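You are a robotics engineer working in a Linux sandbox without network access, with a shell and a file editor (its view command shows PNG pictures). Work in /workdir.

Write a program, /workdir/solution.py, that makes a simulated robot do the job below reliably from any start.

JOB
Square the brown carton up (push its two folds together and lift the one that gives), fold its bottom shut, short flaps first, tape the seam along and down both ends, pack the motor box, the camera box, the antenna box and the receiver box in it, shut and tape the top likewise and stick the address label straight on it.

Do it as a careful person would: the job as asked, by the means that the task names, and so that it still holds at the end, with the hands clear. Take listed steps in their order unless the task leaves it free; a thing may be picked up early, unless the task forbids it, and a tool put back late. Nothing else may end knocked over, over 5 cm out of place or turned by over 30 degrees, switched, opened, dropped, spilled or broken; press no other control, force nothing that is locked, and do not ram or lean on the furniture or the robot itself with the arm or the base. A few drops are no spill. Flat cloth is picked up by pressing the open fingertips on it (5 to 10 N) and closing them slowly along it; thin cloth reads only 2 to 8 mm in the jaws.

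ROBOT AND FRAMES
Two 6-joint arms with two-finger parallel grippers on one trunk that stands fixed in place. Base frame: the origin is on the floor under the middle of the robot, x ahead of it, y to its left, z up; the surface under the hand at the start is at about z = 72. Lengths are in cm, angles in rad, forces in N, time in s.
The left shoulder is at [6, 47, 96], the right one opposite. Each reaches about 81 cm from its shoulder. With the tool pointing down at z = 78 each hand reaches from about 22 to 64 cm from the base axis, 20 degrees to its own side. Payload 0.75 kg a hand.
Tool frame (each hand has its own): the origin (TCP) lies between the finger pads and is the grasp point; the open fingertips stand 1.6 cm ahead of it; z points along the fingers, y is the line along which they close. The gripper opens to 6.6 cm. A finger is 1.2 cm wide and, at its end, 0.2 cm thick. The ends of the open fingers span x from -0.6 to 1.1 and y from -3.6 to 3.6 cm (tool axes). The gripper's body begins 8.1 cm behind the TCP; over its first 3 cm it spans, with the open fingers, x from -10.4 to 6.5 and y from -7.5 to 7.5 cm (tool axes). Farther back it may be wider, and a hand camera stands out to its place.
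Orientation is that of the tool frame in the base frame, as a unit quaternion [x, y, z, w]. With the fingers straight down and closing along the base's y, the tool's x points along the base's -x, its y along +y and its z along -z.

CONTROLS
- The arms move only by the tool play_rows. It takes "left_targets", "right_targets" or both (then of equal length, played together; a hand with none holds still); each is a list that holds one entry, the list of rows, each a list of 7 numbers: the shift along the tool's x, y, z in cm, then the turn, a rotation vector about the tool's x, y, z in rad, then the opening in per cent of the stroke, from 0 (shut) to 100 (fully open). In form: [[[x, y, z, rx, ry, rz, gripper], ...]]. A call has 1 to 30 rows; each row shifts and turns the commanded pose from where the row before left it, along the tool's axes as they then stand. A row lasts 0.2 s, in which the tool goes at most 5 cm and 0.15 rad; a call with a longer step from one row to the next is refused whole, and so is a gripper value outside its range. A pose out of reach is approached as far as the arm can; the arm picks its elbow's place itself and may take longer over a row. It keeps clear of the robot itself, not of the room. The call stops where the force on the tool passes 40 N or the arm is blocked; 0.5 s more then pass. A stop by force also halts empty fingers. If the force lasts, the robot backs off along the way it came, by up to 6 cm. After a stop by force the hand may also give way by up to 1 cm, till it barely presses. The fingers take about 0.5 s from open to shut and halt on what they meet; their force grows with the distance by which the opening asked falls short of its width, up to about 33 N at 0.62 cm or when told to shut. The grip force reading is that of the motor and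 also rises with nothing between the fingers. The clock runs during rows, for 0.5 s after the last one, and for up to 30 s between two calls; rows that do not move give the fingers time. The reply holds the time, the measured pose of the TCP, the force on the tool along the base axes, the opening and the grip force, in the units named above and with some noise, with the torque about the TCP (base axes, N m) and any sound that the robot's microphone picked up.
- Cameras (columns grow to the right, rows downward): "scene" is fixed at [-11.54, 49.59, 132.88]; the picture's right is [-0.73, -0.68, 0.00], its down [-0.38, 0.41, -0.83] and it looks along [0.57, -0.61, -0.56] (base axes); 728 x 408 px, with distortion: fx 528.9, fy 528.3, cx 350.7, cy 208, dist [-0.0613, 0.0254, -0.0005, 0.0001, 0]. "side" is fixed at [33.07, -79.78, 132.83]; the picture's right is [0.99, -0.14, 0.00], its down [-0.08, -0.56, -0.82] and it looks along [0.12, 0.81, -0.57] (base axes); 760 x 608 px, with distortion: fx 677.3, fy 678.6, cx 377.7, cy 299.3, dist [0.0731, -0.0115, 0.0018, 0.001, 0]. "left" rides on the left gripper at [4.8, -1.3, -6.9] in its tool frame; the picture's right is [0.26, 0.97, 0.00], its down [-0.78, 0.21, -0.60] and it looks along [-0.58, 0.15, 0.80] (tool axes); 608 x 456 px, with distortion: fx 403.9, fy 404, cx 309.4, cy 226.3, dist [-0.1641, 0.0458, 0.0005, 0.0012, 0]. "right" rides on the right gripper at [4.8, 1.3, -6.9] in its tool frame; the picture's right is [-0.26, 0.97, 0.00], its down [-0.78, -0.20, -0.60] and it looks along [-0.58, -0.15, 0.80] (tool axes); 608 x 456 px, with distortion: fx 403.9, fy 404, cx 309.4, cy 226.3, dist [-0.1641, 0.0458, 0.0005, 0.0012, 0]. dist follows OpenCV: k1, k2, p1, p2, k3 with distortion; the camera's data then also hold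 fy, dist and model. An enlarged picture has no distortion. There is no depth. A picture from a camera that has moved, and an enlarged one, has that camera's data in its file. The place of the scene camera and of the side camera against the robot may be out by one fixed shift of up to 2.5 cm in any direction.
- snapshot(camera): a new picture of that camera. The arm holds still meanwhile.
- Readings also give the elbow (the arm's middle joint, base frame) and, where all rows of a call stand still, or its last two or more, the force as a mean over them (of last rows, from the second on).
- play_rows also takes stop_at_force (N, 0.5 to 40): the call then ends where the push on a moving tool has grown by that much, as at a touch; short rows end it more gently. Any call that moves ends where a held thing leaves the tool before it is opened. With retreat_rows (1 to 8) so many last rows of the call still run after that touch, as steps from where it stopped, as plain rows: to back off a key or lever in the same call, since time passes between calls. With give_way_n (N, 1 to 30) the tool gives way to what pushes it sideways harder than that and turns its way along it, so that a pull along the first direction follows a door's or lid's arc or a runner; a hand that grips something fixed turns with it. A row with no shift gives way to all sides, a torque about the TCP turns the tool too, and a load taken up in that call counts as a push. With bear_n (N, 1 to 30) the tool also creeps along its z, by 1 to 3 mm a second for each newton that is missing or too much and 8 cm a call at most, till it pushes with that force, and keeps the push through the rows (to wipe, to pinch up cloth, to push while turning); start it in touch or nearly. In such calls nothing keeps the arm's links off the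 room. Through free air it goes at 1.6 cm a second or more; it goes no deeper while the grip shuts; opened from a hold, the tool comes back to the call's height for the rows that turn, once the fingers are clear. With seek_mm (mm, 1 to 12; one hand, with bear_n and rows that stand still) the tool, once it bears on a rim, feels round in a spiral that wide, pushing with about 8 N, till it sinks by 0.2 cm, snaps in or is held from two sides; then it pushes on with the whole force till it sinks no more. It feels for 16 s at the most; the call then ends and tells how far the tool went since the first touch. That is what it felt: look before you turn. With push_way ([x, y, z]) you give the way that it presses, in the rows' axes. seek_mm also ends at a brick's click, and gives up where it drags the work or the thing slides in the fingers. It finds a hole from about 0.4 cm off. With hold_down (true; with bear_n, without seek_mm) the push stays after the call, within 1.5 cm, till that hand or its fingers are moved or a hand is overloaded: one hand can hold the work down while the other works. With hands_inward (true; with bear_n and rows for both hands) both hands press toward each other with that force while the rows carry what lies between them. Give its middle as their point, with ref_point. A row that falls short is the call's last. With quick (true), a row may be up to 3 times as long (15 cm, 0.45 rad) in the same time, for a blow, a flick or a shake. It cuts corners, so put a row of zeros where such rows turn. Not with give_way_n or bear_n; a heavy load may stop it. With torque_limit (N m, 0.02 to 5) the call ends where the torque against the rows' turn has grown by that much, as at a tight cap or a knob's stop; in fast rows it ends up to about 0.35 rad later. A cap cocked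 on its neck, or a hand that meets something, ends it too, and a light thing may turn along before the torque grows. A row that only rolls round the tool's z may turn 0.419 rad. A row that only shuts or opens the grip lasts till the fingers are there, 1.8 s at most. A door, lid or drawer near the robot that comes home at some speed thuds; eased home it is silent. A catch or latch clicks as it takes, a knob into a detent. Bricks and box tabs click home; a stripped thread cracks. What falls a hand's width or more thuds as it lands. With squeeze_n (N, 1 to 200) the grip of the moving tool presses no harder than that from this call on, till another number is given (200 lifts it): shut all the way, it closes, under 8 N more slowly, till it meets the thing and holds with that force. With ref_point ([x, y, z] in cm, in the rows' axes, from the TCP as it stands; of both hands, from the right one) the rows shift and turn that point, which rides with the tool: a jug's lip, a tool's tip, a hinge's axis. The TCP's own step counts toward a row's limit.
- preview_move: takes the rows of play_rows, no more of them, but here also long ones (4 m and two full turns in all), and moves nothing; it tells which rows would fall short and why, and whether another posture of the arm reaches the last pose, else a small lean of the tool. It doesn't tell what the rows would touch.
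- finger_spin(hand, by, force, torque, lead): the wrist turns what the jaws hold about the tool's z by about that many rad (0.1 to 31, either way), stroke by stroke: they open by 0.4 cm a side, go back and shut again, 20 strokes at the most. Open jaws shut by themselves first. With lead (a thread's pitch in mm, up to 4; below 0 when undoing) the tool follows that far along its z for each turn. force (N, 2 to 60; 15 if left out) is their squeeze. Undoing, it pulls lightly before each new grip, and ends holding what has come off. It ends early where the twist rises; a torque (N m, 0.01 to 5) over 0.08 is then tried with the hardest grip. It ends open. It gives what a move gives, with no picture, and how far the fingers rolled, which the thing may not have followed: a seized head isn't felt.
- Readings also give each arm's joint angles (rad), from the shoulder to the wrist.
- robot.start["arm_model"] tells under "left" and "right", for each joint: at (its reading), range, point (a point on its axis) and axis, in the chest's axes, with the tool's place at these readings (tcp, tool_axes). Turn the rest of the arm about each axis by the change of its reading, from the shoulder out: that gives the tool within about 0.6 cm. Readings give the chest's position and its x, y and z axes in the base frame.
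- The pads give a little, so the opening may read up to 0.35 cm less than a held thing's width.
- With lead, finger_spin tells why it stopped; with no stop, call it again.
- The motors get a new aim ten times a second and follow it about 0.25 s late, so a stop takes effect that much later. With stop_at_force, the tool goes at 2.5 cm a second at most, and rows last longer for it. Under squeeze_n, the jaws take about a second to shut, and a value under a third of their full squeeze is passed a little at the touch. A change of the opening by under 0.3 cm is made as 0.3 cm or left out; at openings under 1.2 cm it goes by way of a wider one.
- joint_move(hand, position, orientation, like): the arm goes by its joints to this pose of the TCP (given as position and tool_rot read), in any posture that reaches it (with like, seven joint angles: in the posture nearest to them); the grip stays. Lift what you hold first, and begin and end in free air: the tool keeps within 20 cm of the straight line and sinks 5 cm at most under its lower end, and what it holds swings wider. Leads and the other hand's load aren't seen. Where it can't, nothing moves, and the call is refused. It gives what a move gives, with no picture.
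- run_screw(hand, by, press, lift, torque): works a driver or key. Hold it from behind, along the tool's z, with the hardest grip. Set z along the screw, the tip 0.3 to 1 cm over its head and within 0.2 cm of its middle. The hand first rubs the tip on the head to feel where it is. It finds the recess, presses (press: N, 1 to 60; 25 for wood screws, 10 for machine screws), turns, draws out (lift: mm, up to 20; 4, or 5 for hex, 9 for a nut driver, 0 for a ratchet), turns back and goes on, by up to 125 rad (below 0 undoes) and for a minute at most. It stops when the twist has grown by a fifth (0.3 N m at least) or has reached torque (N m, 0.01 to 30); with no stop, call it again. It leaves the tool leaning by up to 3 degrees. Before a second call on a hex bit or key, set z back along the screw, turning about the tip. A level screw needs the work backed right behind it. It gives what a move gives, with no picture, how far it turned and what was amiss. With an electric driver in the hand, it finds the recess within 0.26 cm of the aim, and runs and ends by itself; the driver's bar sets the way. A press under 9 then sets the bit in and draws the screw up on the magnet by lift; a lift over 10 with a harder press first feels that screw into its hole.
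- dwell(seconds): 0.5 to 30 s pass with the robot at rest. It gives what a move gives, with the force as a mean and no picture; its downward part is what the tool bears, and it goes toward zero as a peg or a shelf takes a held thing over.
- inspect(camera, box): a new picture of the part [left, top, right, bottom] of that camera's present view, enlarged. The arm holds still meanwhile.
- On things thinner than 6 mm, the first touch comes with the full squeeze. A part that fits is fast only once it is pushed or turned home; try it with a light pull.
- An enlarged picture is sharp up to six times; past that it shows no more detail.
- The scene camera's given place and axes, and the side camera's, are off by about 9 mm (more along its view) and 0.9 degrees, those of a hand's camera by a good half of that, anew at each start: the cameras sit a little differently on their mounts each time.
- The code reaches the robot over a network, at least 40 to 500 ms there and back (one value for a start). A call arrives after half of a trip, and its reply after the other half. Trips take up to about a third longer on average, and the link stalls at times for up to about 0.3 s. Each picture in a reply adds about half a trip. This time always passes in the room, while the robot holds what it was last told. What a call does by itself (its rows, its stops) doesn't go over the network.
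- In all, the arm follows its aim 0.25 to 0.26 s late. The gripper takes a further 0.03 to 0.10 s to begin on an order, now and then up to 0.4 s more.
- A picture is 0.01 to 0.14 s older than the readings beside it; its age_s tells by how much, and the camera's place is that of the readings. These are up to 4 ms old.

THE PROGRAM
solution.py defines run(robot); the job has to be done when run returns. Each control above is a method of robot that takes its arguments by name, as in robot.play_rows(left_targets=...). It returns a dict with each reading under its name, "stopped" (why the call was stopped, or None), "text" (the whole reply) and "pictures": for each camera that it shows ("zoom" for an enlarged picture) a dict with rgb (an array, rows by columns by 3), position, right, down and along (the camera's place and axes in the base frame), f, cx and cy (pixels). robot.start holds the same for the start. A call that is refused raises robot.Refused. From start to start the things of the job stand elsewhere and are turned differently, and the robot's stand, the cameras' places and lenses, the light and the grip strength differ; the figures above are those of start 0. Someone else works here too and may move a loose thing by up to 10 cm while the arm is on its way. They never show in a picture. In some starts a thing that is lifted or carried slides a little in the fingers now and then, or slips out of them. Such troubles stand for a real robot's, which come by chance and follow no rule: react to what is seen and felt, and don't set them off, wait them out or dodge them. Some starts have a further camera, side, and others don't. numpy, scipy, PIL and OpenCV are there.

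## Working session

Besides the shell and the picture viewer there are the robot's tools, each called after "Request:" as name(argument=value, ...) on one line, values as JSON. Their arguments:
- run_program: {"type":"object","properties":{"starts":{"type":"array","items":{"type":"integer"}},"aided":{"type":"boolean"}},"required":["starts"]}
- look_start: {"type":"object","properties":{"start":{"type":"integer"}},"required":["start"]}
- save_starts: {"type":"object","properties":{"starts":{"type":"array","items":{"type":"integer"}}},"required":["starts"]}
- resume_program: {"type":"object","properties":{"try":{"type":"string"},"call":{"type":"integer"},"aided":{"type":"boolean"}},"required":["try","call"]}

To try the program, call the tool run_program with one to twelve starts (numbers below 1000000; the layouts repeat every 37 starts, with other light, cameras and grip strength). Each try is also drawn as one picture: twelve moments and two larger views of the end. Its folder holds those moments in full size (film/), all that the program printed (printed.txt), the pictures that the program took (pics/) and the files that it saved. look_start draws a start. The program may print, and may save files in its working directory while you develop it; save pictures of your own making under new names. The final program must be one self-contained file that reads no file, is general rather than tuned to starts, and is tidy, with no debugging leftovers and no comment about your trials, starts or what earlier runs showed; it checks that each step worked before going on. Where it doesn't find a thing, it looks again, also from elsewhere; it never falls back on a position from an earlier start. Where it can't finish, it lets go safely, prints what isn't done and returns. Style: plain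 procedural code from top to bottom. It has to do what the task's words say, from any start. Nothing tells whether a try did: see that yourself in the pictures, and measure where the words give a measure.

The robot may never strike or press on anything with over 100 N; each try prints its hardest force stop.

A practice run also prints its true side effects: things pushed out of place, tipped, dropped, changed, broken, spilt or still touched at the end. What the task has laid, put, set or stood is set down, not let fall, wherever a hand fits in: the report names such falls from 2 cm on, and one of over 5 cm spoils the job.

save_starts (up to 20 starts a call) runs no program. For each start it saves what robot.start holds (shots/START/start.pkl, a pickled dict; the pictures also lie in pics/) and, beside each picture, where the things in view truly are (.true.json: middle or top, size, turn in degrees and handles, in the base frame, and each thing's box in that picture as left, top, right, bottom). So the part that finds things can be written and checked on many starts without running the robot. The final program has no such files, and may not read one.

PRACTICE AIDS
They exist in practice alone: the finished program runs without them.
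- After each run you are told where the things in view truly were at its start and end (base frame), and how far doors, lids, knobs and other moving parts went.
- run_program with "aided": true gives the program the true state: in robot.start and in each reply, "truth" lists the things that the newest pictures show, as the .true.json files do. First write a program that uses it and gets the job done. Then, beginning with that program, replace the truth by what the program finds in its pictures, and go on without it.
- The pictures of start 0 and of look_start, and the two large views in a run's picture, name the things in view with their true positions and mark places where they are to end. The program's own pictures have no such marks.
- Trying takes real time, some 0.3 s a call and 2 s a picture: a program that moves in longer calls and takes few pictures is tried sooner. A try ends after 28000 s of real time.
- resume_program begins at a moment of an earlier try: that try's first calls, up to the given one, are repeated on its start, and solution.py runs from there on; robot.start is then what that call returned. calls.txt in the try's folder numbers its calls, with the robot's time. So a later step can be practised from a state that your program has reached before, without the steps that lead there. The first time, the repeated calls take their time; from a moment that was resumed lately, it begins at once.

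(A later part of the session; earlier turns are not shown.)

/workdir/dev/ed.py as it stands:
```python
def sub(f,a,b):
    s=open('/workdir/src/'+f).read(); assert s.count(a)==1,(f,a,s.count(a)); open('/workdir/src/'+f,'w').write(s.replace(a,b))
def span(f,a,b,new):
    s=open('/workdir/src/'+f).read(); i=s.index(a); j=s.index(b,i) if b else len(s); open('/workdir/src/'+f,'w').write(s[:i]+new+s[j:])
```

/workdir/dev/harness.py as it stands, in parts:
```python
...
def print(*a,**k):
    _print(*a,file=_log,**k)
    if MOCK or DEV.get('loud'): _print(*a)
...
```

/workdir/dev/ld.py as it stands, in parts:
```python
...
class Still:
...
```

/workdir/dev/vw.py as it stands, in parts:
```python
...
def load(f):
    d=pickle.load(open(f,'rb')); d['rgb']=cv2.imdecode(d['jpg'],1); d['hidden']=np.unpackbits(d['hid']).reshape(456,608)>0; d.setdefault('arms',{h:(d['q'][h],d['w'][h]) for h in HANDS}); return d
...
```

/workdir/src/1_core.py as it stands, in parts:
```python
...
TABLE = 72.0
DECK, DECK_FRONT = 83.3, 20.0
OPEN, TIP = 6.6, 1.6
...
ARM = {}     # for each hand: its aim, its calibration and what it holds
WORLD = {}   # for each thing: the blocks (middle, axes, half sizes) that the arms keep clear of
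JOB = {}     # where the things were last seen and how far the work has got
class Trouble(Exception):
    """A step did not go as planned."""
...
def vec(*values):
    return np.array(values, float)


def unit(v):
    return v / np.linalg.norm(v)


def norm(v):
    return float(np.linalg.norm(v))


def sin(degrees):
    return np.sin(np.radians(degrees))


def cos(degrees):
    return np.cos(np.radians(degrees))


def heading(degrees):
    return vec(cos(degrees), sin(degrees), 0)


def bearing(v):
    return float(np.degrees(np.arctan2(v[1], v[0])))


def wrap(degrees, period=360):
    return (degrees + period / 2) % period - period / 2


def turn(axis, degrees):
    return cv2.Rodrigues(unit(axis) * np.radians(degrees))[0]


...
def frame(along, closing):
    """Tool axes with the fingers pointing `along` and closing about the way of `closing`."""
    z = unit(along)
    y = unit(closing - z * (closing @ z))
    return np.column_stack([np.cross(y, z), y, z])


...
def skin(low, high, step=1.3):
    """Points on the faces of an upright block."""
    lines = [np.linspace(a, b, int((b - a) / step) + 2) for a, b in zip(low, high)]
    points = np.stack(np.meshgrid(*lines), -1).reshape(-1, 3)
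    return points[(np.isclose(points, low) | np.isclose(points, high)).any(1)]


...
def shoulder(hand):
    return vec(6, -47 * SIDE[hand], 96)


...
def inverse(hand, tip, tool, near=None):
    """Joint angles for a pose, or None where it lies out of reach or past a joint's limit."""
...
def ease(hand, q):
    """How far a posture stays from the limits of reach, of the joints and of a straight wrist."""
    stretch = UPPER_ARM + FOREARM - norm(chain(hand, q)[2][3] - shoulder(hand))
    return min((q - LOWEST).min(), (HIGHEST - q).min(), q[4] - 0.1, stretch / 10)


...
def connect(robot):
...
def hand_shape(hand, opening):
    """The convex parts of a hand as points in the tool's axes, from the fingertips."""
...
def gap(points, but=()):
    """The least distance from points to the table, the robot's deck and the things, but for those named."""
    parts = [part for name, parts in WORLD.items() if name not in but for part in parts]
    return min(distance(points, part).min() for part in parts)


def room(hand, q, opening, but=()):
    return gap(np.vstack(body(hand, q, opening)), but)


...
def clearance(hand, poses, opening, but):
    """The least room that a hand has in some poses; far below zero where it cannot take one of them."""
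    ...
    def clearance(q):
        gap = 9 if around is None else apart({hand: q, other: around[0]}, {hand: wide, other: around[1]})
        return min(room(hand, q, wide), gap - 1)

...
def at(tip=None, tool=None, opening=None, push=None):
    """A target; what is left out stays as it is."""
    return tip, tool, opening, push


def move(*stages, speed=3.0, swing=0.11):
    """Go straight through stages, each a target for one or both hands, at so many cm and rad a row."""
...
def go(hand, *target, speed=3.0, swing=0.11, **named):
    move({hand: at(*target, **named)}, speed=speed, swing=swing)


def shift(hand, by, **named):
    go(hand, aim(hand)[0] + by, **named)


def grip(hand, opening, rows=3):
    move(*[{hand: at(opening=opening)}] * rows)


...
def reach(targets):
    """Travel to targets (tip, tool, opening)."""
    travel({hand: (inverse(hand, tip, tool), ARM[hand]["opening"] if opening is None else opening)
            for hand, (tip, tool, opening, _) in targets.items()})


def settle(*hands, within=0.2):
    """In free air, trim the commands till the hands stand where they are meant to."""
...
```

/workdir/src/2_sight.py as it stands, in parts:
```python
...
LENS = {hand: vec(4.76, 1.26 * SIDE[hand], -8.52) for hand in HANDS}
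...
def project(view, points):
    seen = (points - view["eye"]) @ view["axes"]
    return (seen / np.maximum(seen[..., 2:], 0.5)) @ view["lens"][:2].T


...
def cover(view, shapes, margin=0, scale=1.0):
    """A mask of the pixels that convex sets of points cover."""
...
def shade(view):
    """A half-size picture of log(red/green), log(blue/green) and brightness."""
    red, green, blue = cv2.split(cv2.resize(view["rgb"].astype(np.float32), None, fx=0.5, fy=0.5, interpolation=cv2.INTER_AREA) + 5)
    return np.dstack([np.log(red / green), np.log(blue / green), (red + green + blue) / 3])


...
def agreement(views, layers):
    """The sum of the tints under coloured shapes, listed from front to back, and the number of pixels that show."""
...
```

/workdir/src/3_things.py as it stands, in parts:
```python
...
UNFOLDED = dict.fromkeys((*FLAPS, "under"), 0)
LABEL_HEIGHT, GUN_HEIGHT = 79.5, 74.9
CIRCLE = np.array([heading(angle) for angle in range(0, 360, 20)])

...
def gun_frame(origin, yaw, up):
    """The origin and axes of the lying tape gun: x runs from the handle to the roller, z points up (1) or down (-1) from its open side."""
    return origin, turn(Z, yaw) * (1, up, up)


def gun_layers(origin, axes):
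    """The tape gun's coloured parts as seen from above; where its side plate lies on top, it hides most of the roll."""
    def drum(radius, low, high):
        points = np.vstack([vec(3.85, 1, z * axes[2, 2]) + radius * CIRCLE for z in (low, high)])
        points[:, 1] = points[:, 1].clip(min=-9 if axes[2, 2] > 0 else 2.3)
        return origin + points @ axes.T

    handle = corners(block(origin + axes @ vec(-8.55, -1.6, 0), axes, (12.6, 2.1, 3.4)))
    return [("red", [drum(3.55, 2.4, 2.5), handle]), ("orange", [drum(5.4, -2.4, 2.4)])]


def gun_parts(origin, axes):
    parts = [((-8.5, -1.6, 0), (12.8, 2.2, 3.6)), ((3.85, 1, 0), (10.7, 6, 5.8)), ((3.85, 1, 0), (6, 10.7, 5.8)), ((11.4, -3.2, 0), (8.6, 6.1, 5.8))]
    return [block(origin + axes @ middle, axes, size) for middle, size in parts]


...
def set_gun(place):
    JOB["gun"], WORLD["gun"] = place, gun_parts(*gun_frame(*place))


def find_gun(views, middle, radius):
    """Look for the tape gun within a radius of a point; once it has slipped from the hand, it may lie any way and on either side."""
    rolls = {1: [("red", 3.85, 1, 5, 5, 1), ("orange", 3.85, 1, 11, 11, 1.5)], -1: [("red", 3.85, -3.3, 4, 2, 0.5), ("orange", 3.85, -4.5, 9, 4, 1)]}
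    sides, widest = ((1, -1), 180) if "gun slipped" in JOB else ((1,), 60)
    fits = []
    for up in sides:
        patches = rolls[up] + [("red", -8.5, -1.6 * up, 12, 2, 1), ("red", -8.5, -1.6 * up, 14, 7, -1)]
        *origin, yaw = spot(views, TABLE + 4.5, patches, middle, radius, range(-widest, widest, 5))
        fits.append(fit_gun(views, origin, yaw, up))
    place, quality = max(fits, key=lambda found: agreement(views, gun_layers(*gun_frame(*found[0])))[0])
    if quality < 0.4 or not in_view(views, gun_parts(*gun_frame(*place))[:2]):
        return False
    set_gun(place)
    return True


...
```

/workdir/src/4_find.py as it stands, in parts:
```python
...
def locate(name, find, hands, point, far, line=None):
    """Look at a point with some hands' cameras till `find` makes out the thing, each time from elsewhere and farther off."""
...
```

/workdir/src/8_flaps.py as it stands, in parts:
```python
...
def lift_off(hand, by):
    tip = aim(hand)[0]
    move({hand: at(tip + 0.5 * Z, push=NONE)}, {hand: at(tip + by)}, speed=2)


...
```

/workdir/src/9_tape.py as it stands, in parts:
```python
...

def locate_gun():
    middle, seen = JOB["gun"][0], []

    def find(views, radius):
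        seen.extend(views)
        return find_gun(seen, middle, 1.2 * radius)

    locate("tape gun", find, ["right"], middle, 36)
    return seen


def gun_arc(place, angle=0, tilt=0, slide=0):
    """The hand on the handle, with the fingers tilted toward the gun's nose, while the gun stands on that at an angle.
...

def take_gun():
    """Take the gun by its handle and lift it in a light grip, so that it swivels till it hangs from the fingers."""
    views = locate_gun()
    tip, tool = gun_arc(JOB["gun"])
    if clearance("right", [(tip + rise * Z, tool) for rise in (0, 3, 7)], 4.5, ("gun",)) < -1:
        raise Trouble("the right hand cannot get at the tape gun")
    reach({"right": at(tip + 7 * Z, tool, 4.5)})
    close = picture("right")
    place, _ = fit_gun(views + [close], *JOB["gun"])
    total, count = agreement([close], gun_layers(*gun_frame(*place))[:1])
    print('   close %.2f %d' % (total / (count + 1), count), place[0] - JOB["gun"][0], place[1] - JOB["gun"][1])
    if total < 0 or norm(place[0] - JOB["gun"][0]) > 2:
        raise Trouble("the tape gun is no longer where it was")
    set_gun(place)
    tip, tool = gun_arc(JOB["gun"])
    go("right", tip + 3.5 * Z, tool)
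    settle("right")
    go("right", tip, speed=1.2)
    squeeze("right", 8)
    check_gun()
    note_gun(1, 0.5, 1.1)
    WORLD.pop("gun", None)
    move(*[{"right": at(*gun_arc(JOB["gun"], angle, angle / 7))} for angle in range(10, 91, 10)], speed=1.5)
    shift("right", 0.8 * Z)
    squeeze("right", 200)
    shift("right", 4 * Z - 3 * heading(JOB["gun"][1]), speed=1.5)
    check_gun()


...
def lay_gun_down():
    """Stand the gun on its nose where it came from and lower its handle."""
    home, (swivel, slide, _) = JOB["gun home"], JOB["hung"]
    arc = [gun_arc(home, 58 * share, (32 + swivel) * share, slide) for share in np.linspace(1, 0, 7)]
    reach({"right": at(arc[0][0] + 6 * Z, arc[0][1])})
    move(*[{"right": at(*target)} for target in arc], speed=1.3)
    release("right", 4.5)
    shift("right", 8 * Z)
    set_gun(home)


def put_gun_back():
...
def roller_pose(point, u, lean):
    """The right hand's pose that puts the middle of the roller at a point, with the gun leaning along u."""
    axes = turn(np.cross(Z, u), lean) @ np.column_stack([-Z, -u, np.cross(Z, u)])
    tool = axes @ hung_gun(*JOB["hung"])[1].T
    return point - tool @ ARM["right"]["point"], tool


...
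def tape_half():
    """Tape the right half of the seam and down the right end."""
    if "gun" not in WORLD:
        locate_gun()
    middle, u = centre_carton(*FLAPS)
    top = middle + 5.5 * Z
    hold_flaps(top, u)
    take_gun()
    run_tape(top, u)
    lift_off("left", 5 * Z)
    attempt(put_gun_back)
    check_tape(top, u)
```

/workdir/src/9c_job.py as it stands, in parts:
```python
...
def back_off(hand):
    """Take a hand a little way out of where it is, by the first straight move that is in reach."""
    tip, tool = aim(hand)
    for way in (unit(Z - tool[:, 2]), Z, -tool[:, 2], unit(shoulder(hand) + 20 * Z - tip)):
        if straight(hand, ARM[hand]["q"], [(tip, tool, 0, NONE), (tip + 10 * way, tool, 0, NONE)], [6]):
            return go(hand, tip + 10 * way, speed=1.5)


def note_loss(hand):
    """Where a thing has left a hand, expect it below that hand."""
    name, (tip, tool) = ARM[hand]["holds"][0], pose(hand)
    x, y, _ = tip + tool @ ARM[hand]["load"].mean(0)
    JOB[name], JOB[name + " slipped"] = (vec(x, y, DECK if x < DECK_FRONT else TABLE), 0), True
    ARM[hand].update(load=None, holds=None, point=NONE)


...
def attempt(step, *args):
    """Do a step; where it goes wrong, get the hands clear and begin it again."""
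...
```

```bash
cd /workdir; python3 - <<'P'
import sys; sys.path.insert(0,'dev')
from ed import *
sub('3_things.py','''    """The origin and axes of the lying tape gun: x runs from the handle to the roller, z points up (1) or down (-1) from its open side."""
    return origin, turn(Z, yaw) * (1, up, up)
''','''    """The origin and axes of the tape gun on the table: x runs from the handle to the roller, z out of its open side.

    That side faces up (1) or down (-1), or the gun stands on edge (0).
    """
    return (origin, turn(Z, yaw) * (1, up, up)) if up else (origin + 1.6 * Z, turn(Z, yaw) @ turn(X, 90))
''')
sub('3_things.py','''    return [("red", [drum(3.55, 2.4, 2.5), handle]), ("orange", [drum(5.4, -2.4, 2.4)])]
''','''    if abs(axes[2, 2]) < 0.5:
        band = origin + (ROLL + 5.4 * CIRCLE[:10, None] + (2.4 * Z, -2.4 * Z)) @ axes.T
        return [("red", [handle]), ("orange", [np.vstack(pair) for pair in zip(band, band[1:])])]
    return [("red", [drum(3.55, 2.4, 2.5), handle]), ("orange", [drum(5.4, -2.4, 2.4)])]
''')
sub('3_things.py','''LABEL_HEIGHT, GUN_HEIGHT = 79.5, 74.9
''','''LABEL_HEIGHT, GUN_HEIGHT, ROLL = 79.5, 74.9, vec(3.85, 1, 0)
''')
sub('3_things.py','vec(3.85, 1, z * axes[2, 2]) + radius','ROLL + z * axes[2, 2] * Z + radius')
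sub('3_things.py','((3.85, 1, 0), (10.7, 6, 5.8)), ((3.85, 1, 0), (6, 10.7, 5.8))','(ROLL, (10.7, 6, 5.8)), (ROLL, (6, 10.7, 5.8))')
sub('3_things.py','it may lie any way and on either side."""','it may lie any way or stand on edge."""')
sub('3_things.py','''    rolls = {1: [("red", 3.85, 1, 5, 5, 1), ("orange", 3.85, 1, 11, 11, 1.5)], -1: [("red", 3.85, -3.3, 4, 2, 0.5), ("orange", 3.85, -4.5, 9, 4, 1)]}
    sides, widest = ((1, -1), 180)''','''    rolls = {1: [("red", 3.85, 1, 5, 5, 1), ("orange", 3.85, 1, 11, 11, 1.5)], 0: [("orange", 3.85, 0, 9, 9, 0.7)],
             -1: [("red", 3.85, -3.3, 4, 2, 0.5), ("orange", 3.85, -4.5, 9, 4, 1)]}
    sides, widest = ((1, -1, 0), 180)''')
span('9_tape.py','def take_gun():','    reach({"right": at(tip + 7 * Z, tool, 4.5)})','''def gun_room(place):
    """How much room the right hand has to take the gun at a place; away from its own place, also to stand it upright."""
    (tip, tool), home = gun_arc(place), JOB["gun home"]
    astray = norm(place[0] - home[0]) > 12 or abs(wrap(place[1] - home[1])) > 40
    arc = [gun_arc(place, angle, angle / 7) for angle in range(10, 91, 10) if astray]
    return clearance("right", [(tip + rise * Z, tool) for rise in (0, 3, 7)] + arc, 4.5, ("gun",))


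def gun_gap(place):
    parts = gun_parts(*gun_frame(*place))
    return gap(np.vstack([middle + skin(-half, half, 2) @ axes.T for middle, axes, half in parts]), ("table", "gun"))


def nudge_gun(ways, force):
    """Move the gun with the shut right fingertips by the best of some ways, each (from, to, where it will lie, merit)."""
    options = []
    for (start, end, place, merit), lean, roll in itertools.product(ways, (0, 14, -14), (90, 0, 180)):
        outward = bearing(start - shoulder("right"))
        tool = frame(heading(outward) * sin(lean) - Z * cos(lean), heading(outward + roll))
        free = clearance("right", [(start, tool), (start + 8 * Z, tool), (end, tool)], 0, ("gun",))
        if free > -0.5:
            options.append((merit + min(free, 2) - 0.06 * norm(place[0] - JOB["gun home"][0]), start, end, tool, place))
    if not options:
        raise Trouble("the right hand cannot get at the tape gun")
    _, start, end, tool, place = max(options, key=lambda option: option[0])
    reach({"right": at(start + 8 * Z, tool, 0)})
    go("right", start + 1.5 * Z)
    settle("right", within=0.4)
    move(*[{"right": at(start, push=-force * Z)}] * 2, {"right": at(end, push=2 * unit(end - start) - force * Z)}, speed=1)
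    lift_off("right", 8 * Z)
    set_gun(place)


def tip_gun_over():
    """Push the top of the roll sideways, so that a gun that stands on edge lies down where there is room."""
    origin, yaw, _ = JOB["gun"]
    top, ways = origin + ROLL[0] * heading(yaw) + 5.8 * Z, []
    for way in (heading(yaw + 90), heading(yaw - 90)):
        place = origin + 7 * way, yaw, 1
        ways.append((top - 6.5 * way, top + 3.5 * way, place, min(gun_gap(place), 2)))
    nudge_gun(ways, 0)


def slide_gun():
    """Bear on the roll and slide the lying gun, with its handle trailing, toward where it can be taken."""
    origin, yaw, up = JOB["gun"]
    hub, least, ways = ROLL * (1, up, 0) + 2.7 * Z, min(gun_gap(JOB["gun"]), 0.5) - 0.5, []
    start = origin + turn(Z, yaw) @ hub
    for azimuth in range(0, 360, 20):
        turned, way = yaw, []
        for far in range(2, 15, 2):
            turned, end = turned + 6 * sin(azimuth - turned), start + far * heading(azimuth)
            place = end - turn(Z, turned) @ hub, turned, up
            if gun_gap(place) < least or place[0][1] < min(origin[1], JOB["gun home"][0][1] - 4):
                break
            way = [(start, end, place)] if far >= 6 else []
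        ways += [(*stroke, max(min(gun_room(stroke[2]), 3), -4)) for stroke in way]
    nudge_gun(ways, 7)


def free_gun():
    """Look for the gun; where it has fallen so that the hand cannot take it, tip it over or slide it out."""
    for _ in range(5):
        views = locate_gun()
        if not JOB["gun"][2]:
            tip_gun_over()
        elif gun_room(JOB["gun"]) < -1:
            slide_gun()
        else:
            return views
    raise Trouble("the tape gun does not come to lie where it can be taken")


def take_gun():
    """Take the gun by its handle and lift it in a light grip, so that it swivels till it hangs from the fingers."""
    views = free_gun()
    tip, tool = gun_arc(JOB["gun"])
''')
sub('9_tape.py','''    if "gun" not in WORLD:
        locate_gun()
''','''    if "gun" not in WORLD:
        free_gun()
''')
P
grep -n "def take_gun" -A9 src/9_tape.py; cat dev/ed.py
cat > dev/t52.py <<'P'
r=pickle.load(open('/workdir/shots/1020/start.pkl','rb')); connect(Still(r))
ims=[]
for s,ns,mid in((1030,(330,333,345,354),(40,-35)),(1039,(600,602,604,609),(44,-50)),(1033,(575,577,582,587),(34,-35))):
  for n in ns:
    j=json.load(open(f'/workdir/runs/153_start{s}/pics/{n}_right.json')); im=cv2.imread(f'/workdir/runs/153_start{s}/pics/{n}_right.png')
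    K=np.array([[j['f'],0,j['cx']],[0,j['fy'],j['cy']],[0,0,1]]); im=cv2.undistort(im,K,np.array(j['dist'],float))
    v=dict(hand='right',rgb=im[...,::-1].copy(),lens=K,eye=np.array(j['position']),axes=np.column_stack([j['right'],j['down'],j['along']]))
    tool=v['axes']@np.array([[-0.26,0.97,0],[-0.78,-0.2,-0.6],[-0.58,-0.15,0.8]]); tip=v['eye']-tool@LENS['right']
    v['hidden']=cover(v,[tip+p@tool.T for p in hand_shape('right',6.6)[:2]],14)
    sh=shade(v)[~v['hidden'][::2,::2]]; ARM['right']['white']=np.median(sh[(sh[:,2]>70)&(np.hypot(*sh.T[:2])<0.25)],axis=0)
    JOB['gun slipped']=True; out=[]
    _fg=fit_gun
    def fit_gun(*a):
        r=_fg(*a); out.append('%d: q%.2f t%d'%(a[-1],r[1],agreement([v],gun_layers(*gun_frame(*r[0])))[0])); JOB.setdefault('all',[]).append(r[0]); return r
    JOB['all']=[]; ok=find_gun([v],vec(*mid,TABLE),18); fit_gun=_fg
    print(s,n,ok,out,JOB.get('gun') if ok else '')
    for p,col in zip(JOB['all'],((0,255,0),(255,0,0),(255,0,255))):
        if p[2]==0 or (ok and p is JOB['gun']):
          for c,shapes in gun_layers(*gun_frame(*p)):
            for q in shapes: cv2.polylines(im,[cv2.convexHull(project(v,q).astype(np.int32))],True,col,1)
    ims.append(cv2.resize(im,(320,240),interpolation=cv2.INTER_AREA))
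cv2.imwrite('/workdir/dev/o.png',np.vstack([np.hstack(ims[i:i+4]) for i in(0,4,8)]))
P
dev/ex t52.py
```

```text
119:def take_gun():
120-    """Take the gun by its handle and lift it in a light grip, so that it swivels till it hangs from the fingers."""
121-    views = free_gun()
122-    tip, tool = gun_arc(JOB["gun"])
123-    reach({"right": at(tip + 7 * Z, tool, 4.5)})
124-    close = picture("right")
125-    place, _ = fit_gun(views + [close], *JOB["gun"])
126-    total, count = agreement([close], gun_layers(*gun_frame(*place))[:1])
127-    print('   close %.2f %d' % (total / (count + 1), count), place[0] - JOB["gun"][0], place[1] - JOB["gun"][1])
128-    if total < 0 or norm(place[0] - JOB["gun"][0]) > 2:
def sub(f,a,b):
    s=open('/workdir/src/'+f).read(); assert s.count(a)==1,(f,a,s.count(a)); open('/workdir/src/'+f,'w').write(s.replace(a,b))
def span(f,a,b,new):
    s=open('/workdir/src/'+f).read(); i=s.index(a); j=s.index(b,i) if b else len(s); open('/workdir/src/'+f,'w').write(s[:i]+new+s[j:])
1030 330 True ['1: q0.59 t780', '-1: q0.43 t1512', '0: q0.90 t4086'] (array([ 41.13, -33.81,  74.9 ]), np.float64(93.19227662220878), 0)
1030 333 False ['1: q0.52 t529', '-1: q0.31 t250', '0: q0.68 t1229'] 
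1030 345 False ['1: q0.07 t205', '-1: q0.37 t513', '0: q0.72 t1536'] 
1030 354 True ['1: q0.09 t250', '-1: q0.41 t1035', '0: q0.12 t314'] (array([ 37.01, -34.42,  74.9 ]), np.float64(125.32219958975469), -1)
1039 600 False ['1: q0.71 t1662', '-1: q0.70 t1662', '0: q0.72 t1870'] 
1039 602 False ['1: q-0.19 t-609', '-1: q0.32 t623', '0: q0.59 t1041'] 
1039 604 False ['1: q0.59 t3542', '-1: q0.89 t3969', '0: q0.65 t4559'] 
1039 609 False ['1: q0.56 t411', '-1: q0.15 t177', '0: q0.14 t20'] 
1033 575 False ['1: q0.48 t1366', '-1: q0.58 t470', '0: q0.40 t432'] 
1033 577 False ['1: q0.85 t3240', '-1: q0.42 t933', '0: q0.37 t786'] 
1033 582 True ['1: q0.84 t4111', '-1: q0.31 t1033', '0: q0.64 t1114'] (array([ 28.84, -37.69,  74.9 ]), np.float64(-46.50437644675926), 1)
1033 587 True ['1: q0.85 t4164', '-1: q0.31 t1050', '0: q0.64 t1162'] (array([ 28.89, -37.68,  74.9 ]), np.float64(-47.173780880818384), 1)
```

View /workdir/dev/o.png

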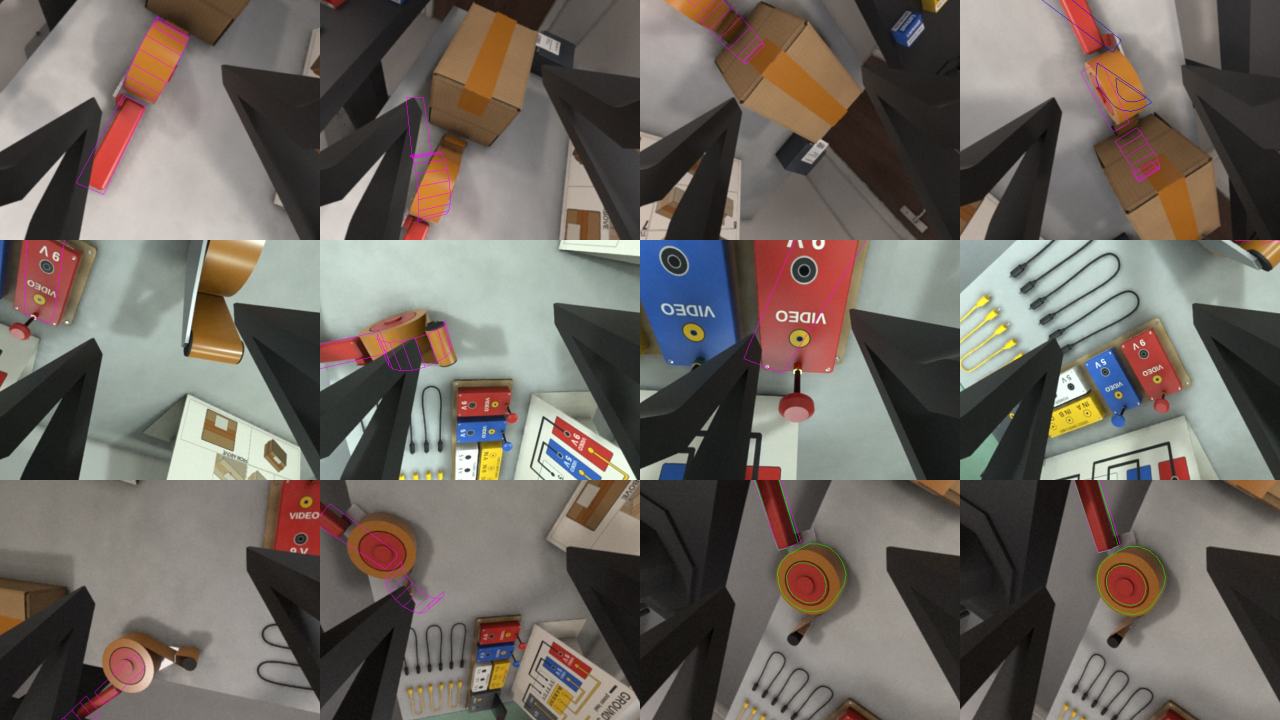

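```bash
cd /workdir; grep -n "slipped" src/*.py | cut -c1-170; python3 - <<'P'
import sys; sys.path.insert(0,'dev')
from ed import *
span('9_tape.py','def locate_gun():','    locate("tape gun"','''def locate_gun():
    """Look for the tape gun; where it has slipped from the hand, from three sides before deciding."""
    middle, seen = JOB.get("gun slipped", JOB["gun"])[0], []

    def find(views, radius):
        seen.extend(views)
        return len(seen) > 2 * ("gun slipped" in JOB) and find_gun(seen, middle, 1.2 * radius)

''')
sub('9_tape.py','''    lift_off("right", 8 * Z)
    set_gun(place)
''','''    lift_off("right", 8 * Z)
    set_gun(place)
    JOB["gun slipped"] = place
''')
sub('9_tape.py','''    shift("right", 8 * Z)
    set_gun(home)
''','''    shift("right", 8 * Z)
    set_gun(home)
    JOB.pop("gun slipped", None)
''')
sub('9c_job.py','''    JOB[name], JOB[name + " slipped"] = (vec(x, y, DECK if x < DECK_FRONT else TABLE), 0), True
''','''    JOB[name] = JOB[name + " slipped"] = vec(x, y, DECK if x < DECK_FRONT else TABLE), 0
''')
P
cat > dev/m10.py <<'P'
_fg0=fit_gun
def fit_gun(views,*a):
    r=_fg0(views,*a)
    if 'gun slipped' in JOB: DEV.setdefault('fits',[]).append('%d:q%.2f t%d'%(a[-1],r[1],agreement(views,gun_layers(*gun_frame(*r[0])))[0]))
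    return r
_fg1=find_gun
def find_gun(*a):
    DEV['fits']=[]; ok=_fg1(*a); t=DEV['T'].get('red tape gun',{})
    if DEV['fits']: print('@ find',ok,DEV['fits'],*((JOB['gun'][0][:2].round(0),round(JOB['gun'][1]),JOB['gun'][2]) if ok else ()),'true',t.get('centre'),t.get('yaw'),t.get('tilt'),'' if 'red tape gun' in DEV['fresh'] else 'old')
    return ok
_ng=nudge_gun
def nudge_gun(ways,force):
    t=time.process_time(); _ng(ways,force); print('@ nudged',force,'expect',JOB['gun'][0][:2].round(0),round(JOB['gun'][1]),'cpu %.0f'%(time.process_time()-t))
def drop(kind):
    take_gun(); h=JOB['gun home'][0]; P=[]
    if kind=='air': sw,sl,_=JOB['hung']; t,o=gun_arc(JOB['gun home'],58,32+sw,sl); P=[(t+6*Z,o)]
    if kind=='B': P=[roller_pose(h+vec(0,12,-1.2),heading(a),70) for a in(-90,-120,-150)]
    if kind=='C': P=[roller_pose(h+14*heading(a)+vec(0,3,3.3),heading(a),-58) for a in(0,-20,20,-40,40,-60,60,-90)]
    if kind=='near': P=[roller_pose(vec(30,h[1]+8,TABLE+9),heading(a),15) for a in(-90,-60)]
    for p in P:
        if inverse('right',*p) is not None and inverse('right',p[0]+6*Z,p[1]) is not None and ease('right',inverse('right',*p))>0.1:
            reach({'right':at(p[0]+6*Z,p[1])}); go('right',p[0]); break
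    else: print('@ no pose',kind)
    spy(); grip('right',OPEN,5); note_loss('right'); print('@ dropped',kind); back_off('right'); spy()
    attempt(put_gun_back); spy()
def main(robot):
    connect(robot); attempt(look_round); attempt(locate_gun); JOB["gun home"] = JOB["gun"]
    k=int(__import__('os').getcwd().split('start')[-1]) if 'start' in __import__('os').getcwd() else int(abs(robot.start['left_position'][0])*100)
    try:
        for kind in (('B','near'),('C','air'),('air','B'),('near','C'))[k%4]: drop(kind)
    except Trouble as e: print('@ GAVE UP',e)
    _print(*[l[:170].rstrip()+'\n' for l in open('log.txt') if l[0]=='@' or 'STOP' in l or l.startswith('put gun')])
P
dev/mk dev/m10.py
```

```text
src/3_things.py:167:    """Look for the tape gun within a radius of a point; once it has slipped from the hand, it may lie any way or stand on edge."""
src/3_things.py:170:    sides, widest = ((1, -1, 0), 180) if "gun slipped" in JOB else ((1,), 60)
src/9_tape.py:186:    """Lay the gun down; where it has slipped from the hand, pick it up first."""
src/9c_job.py:17:    JOB[name], JOB[name + " slipped"] = (vec(x, y, DECK if x < DECK_FRONT else TABLE), 0), True
21:50:13
```

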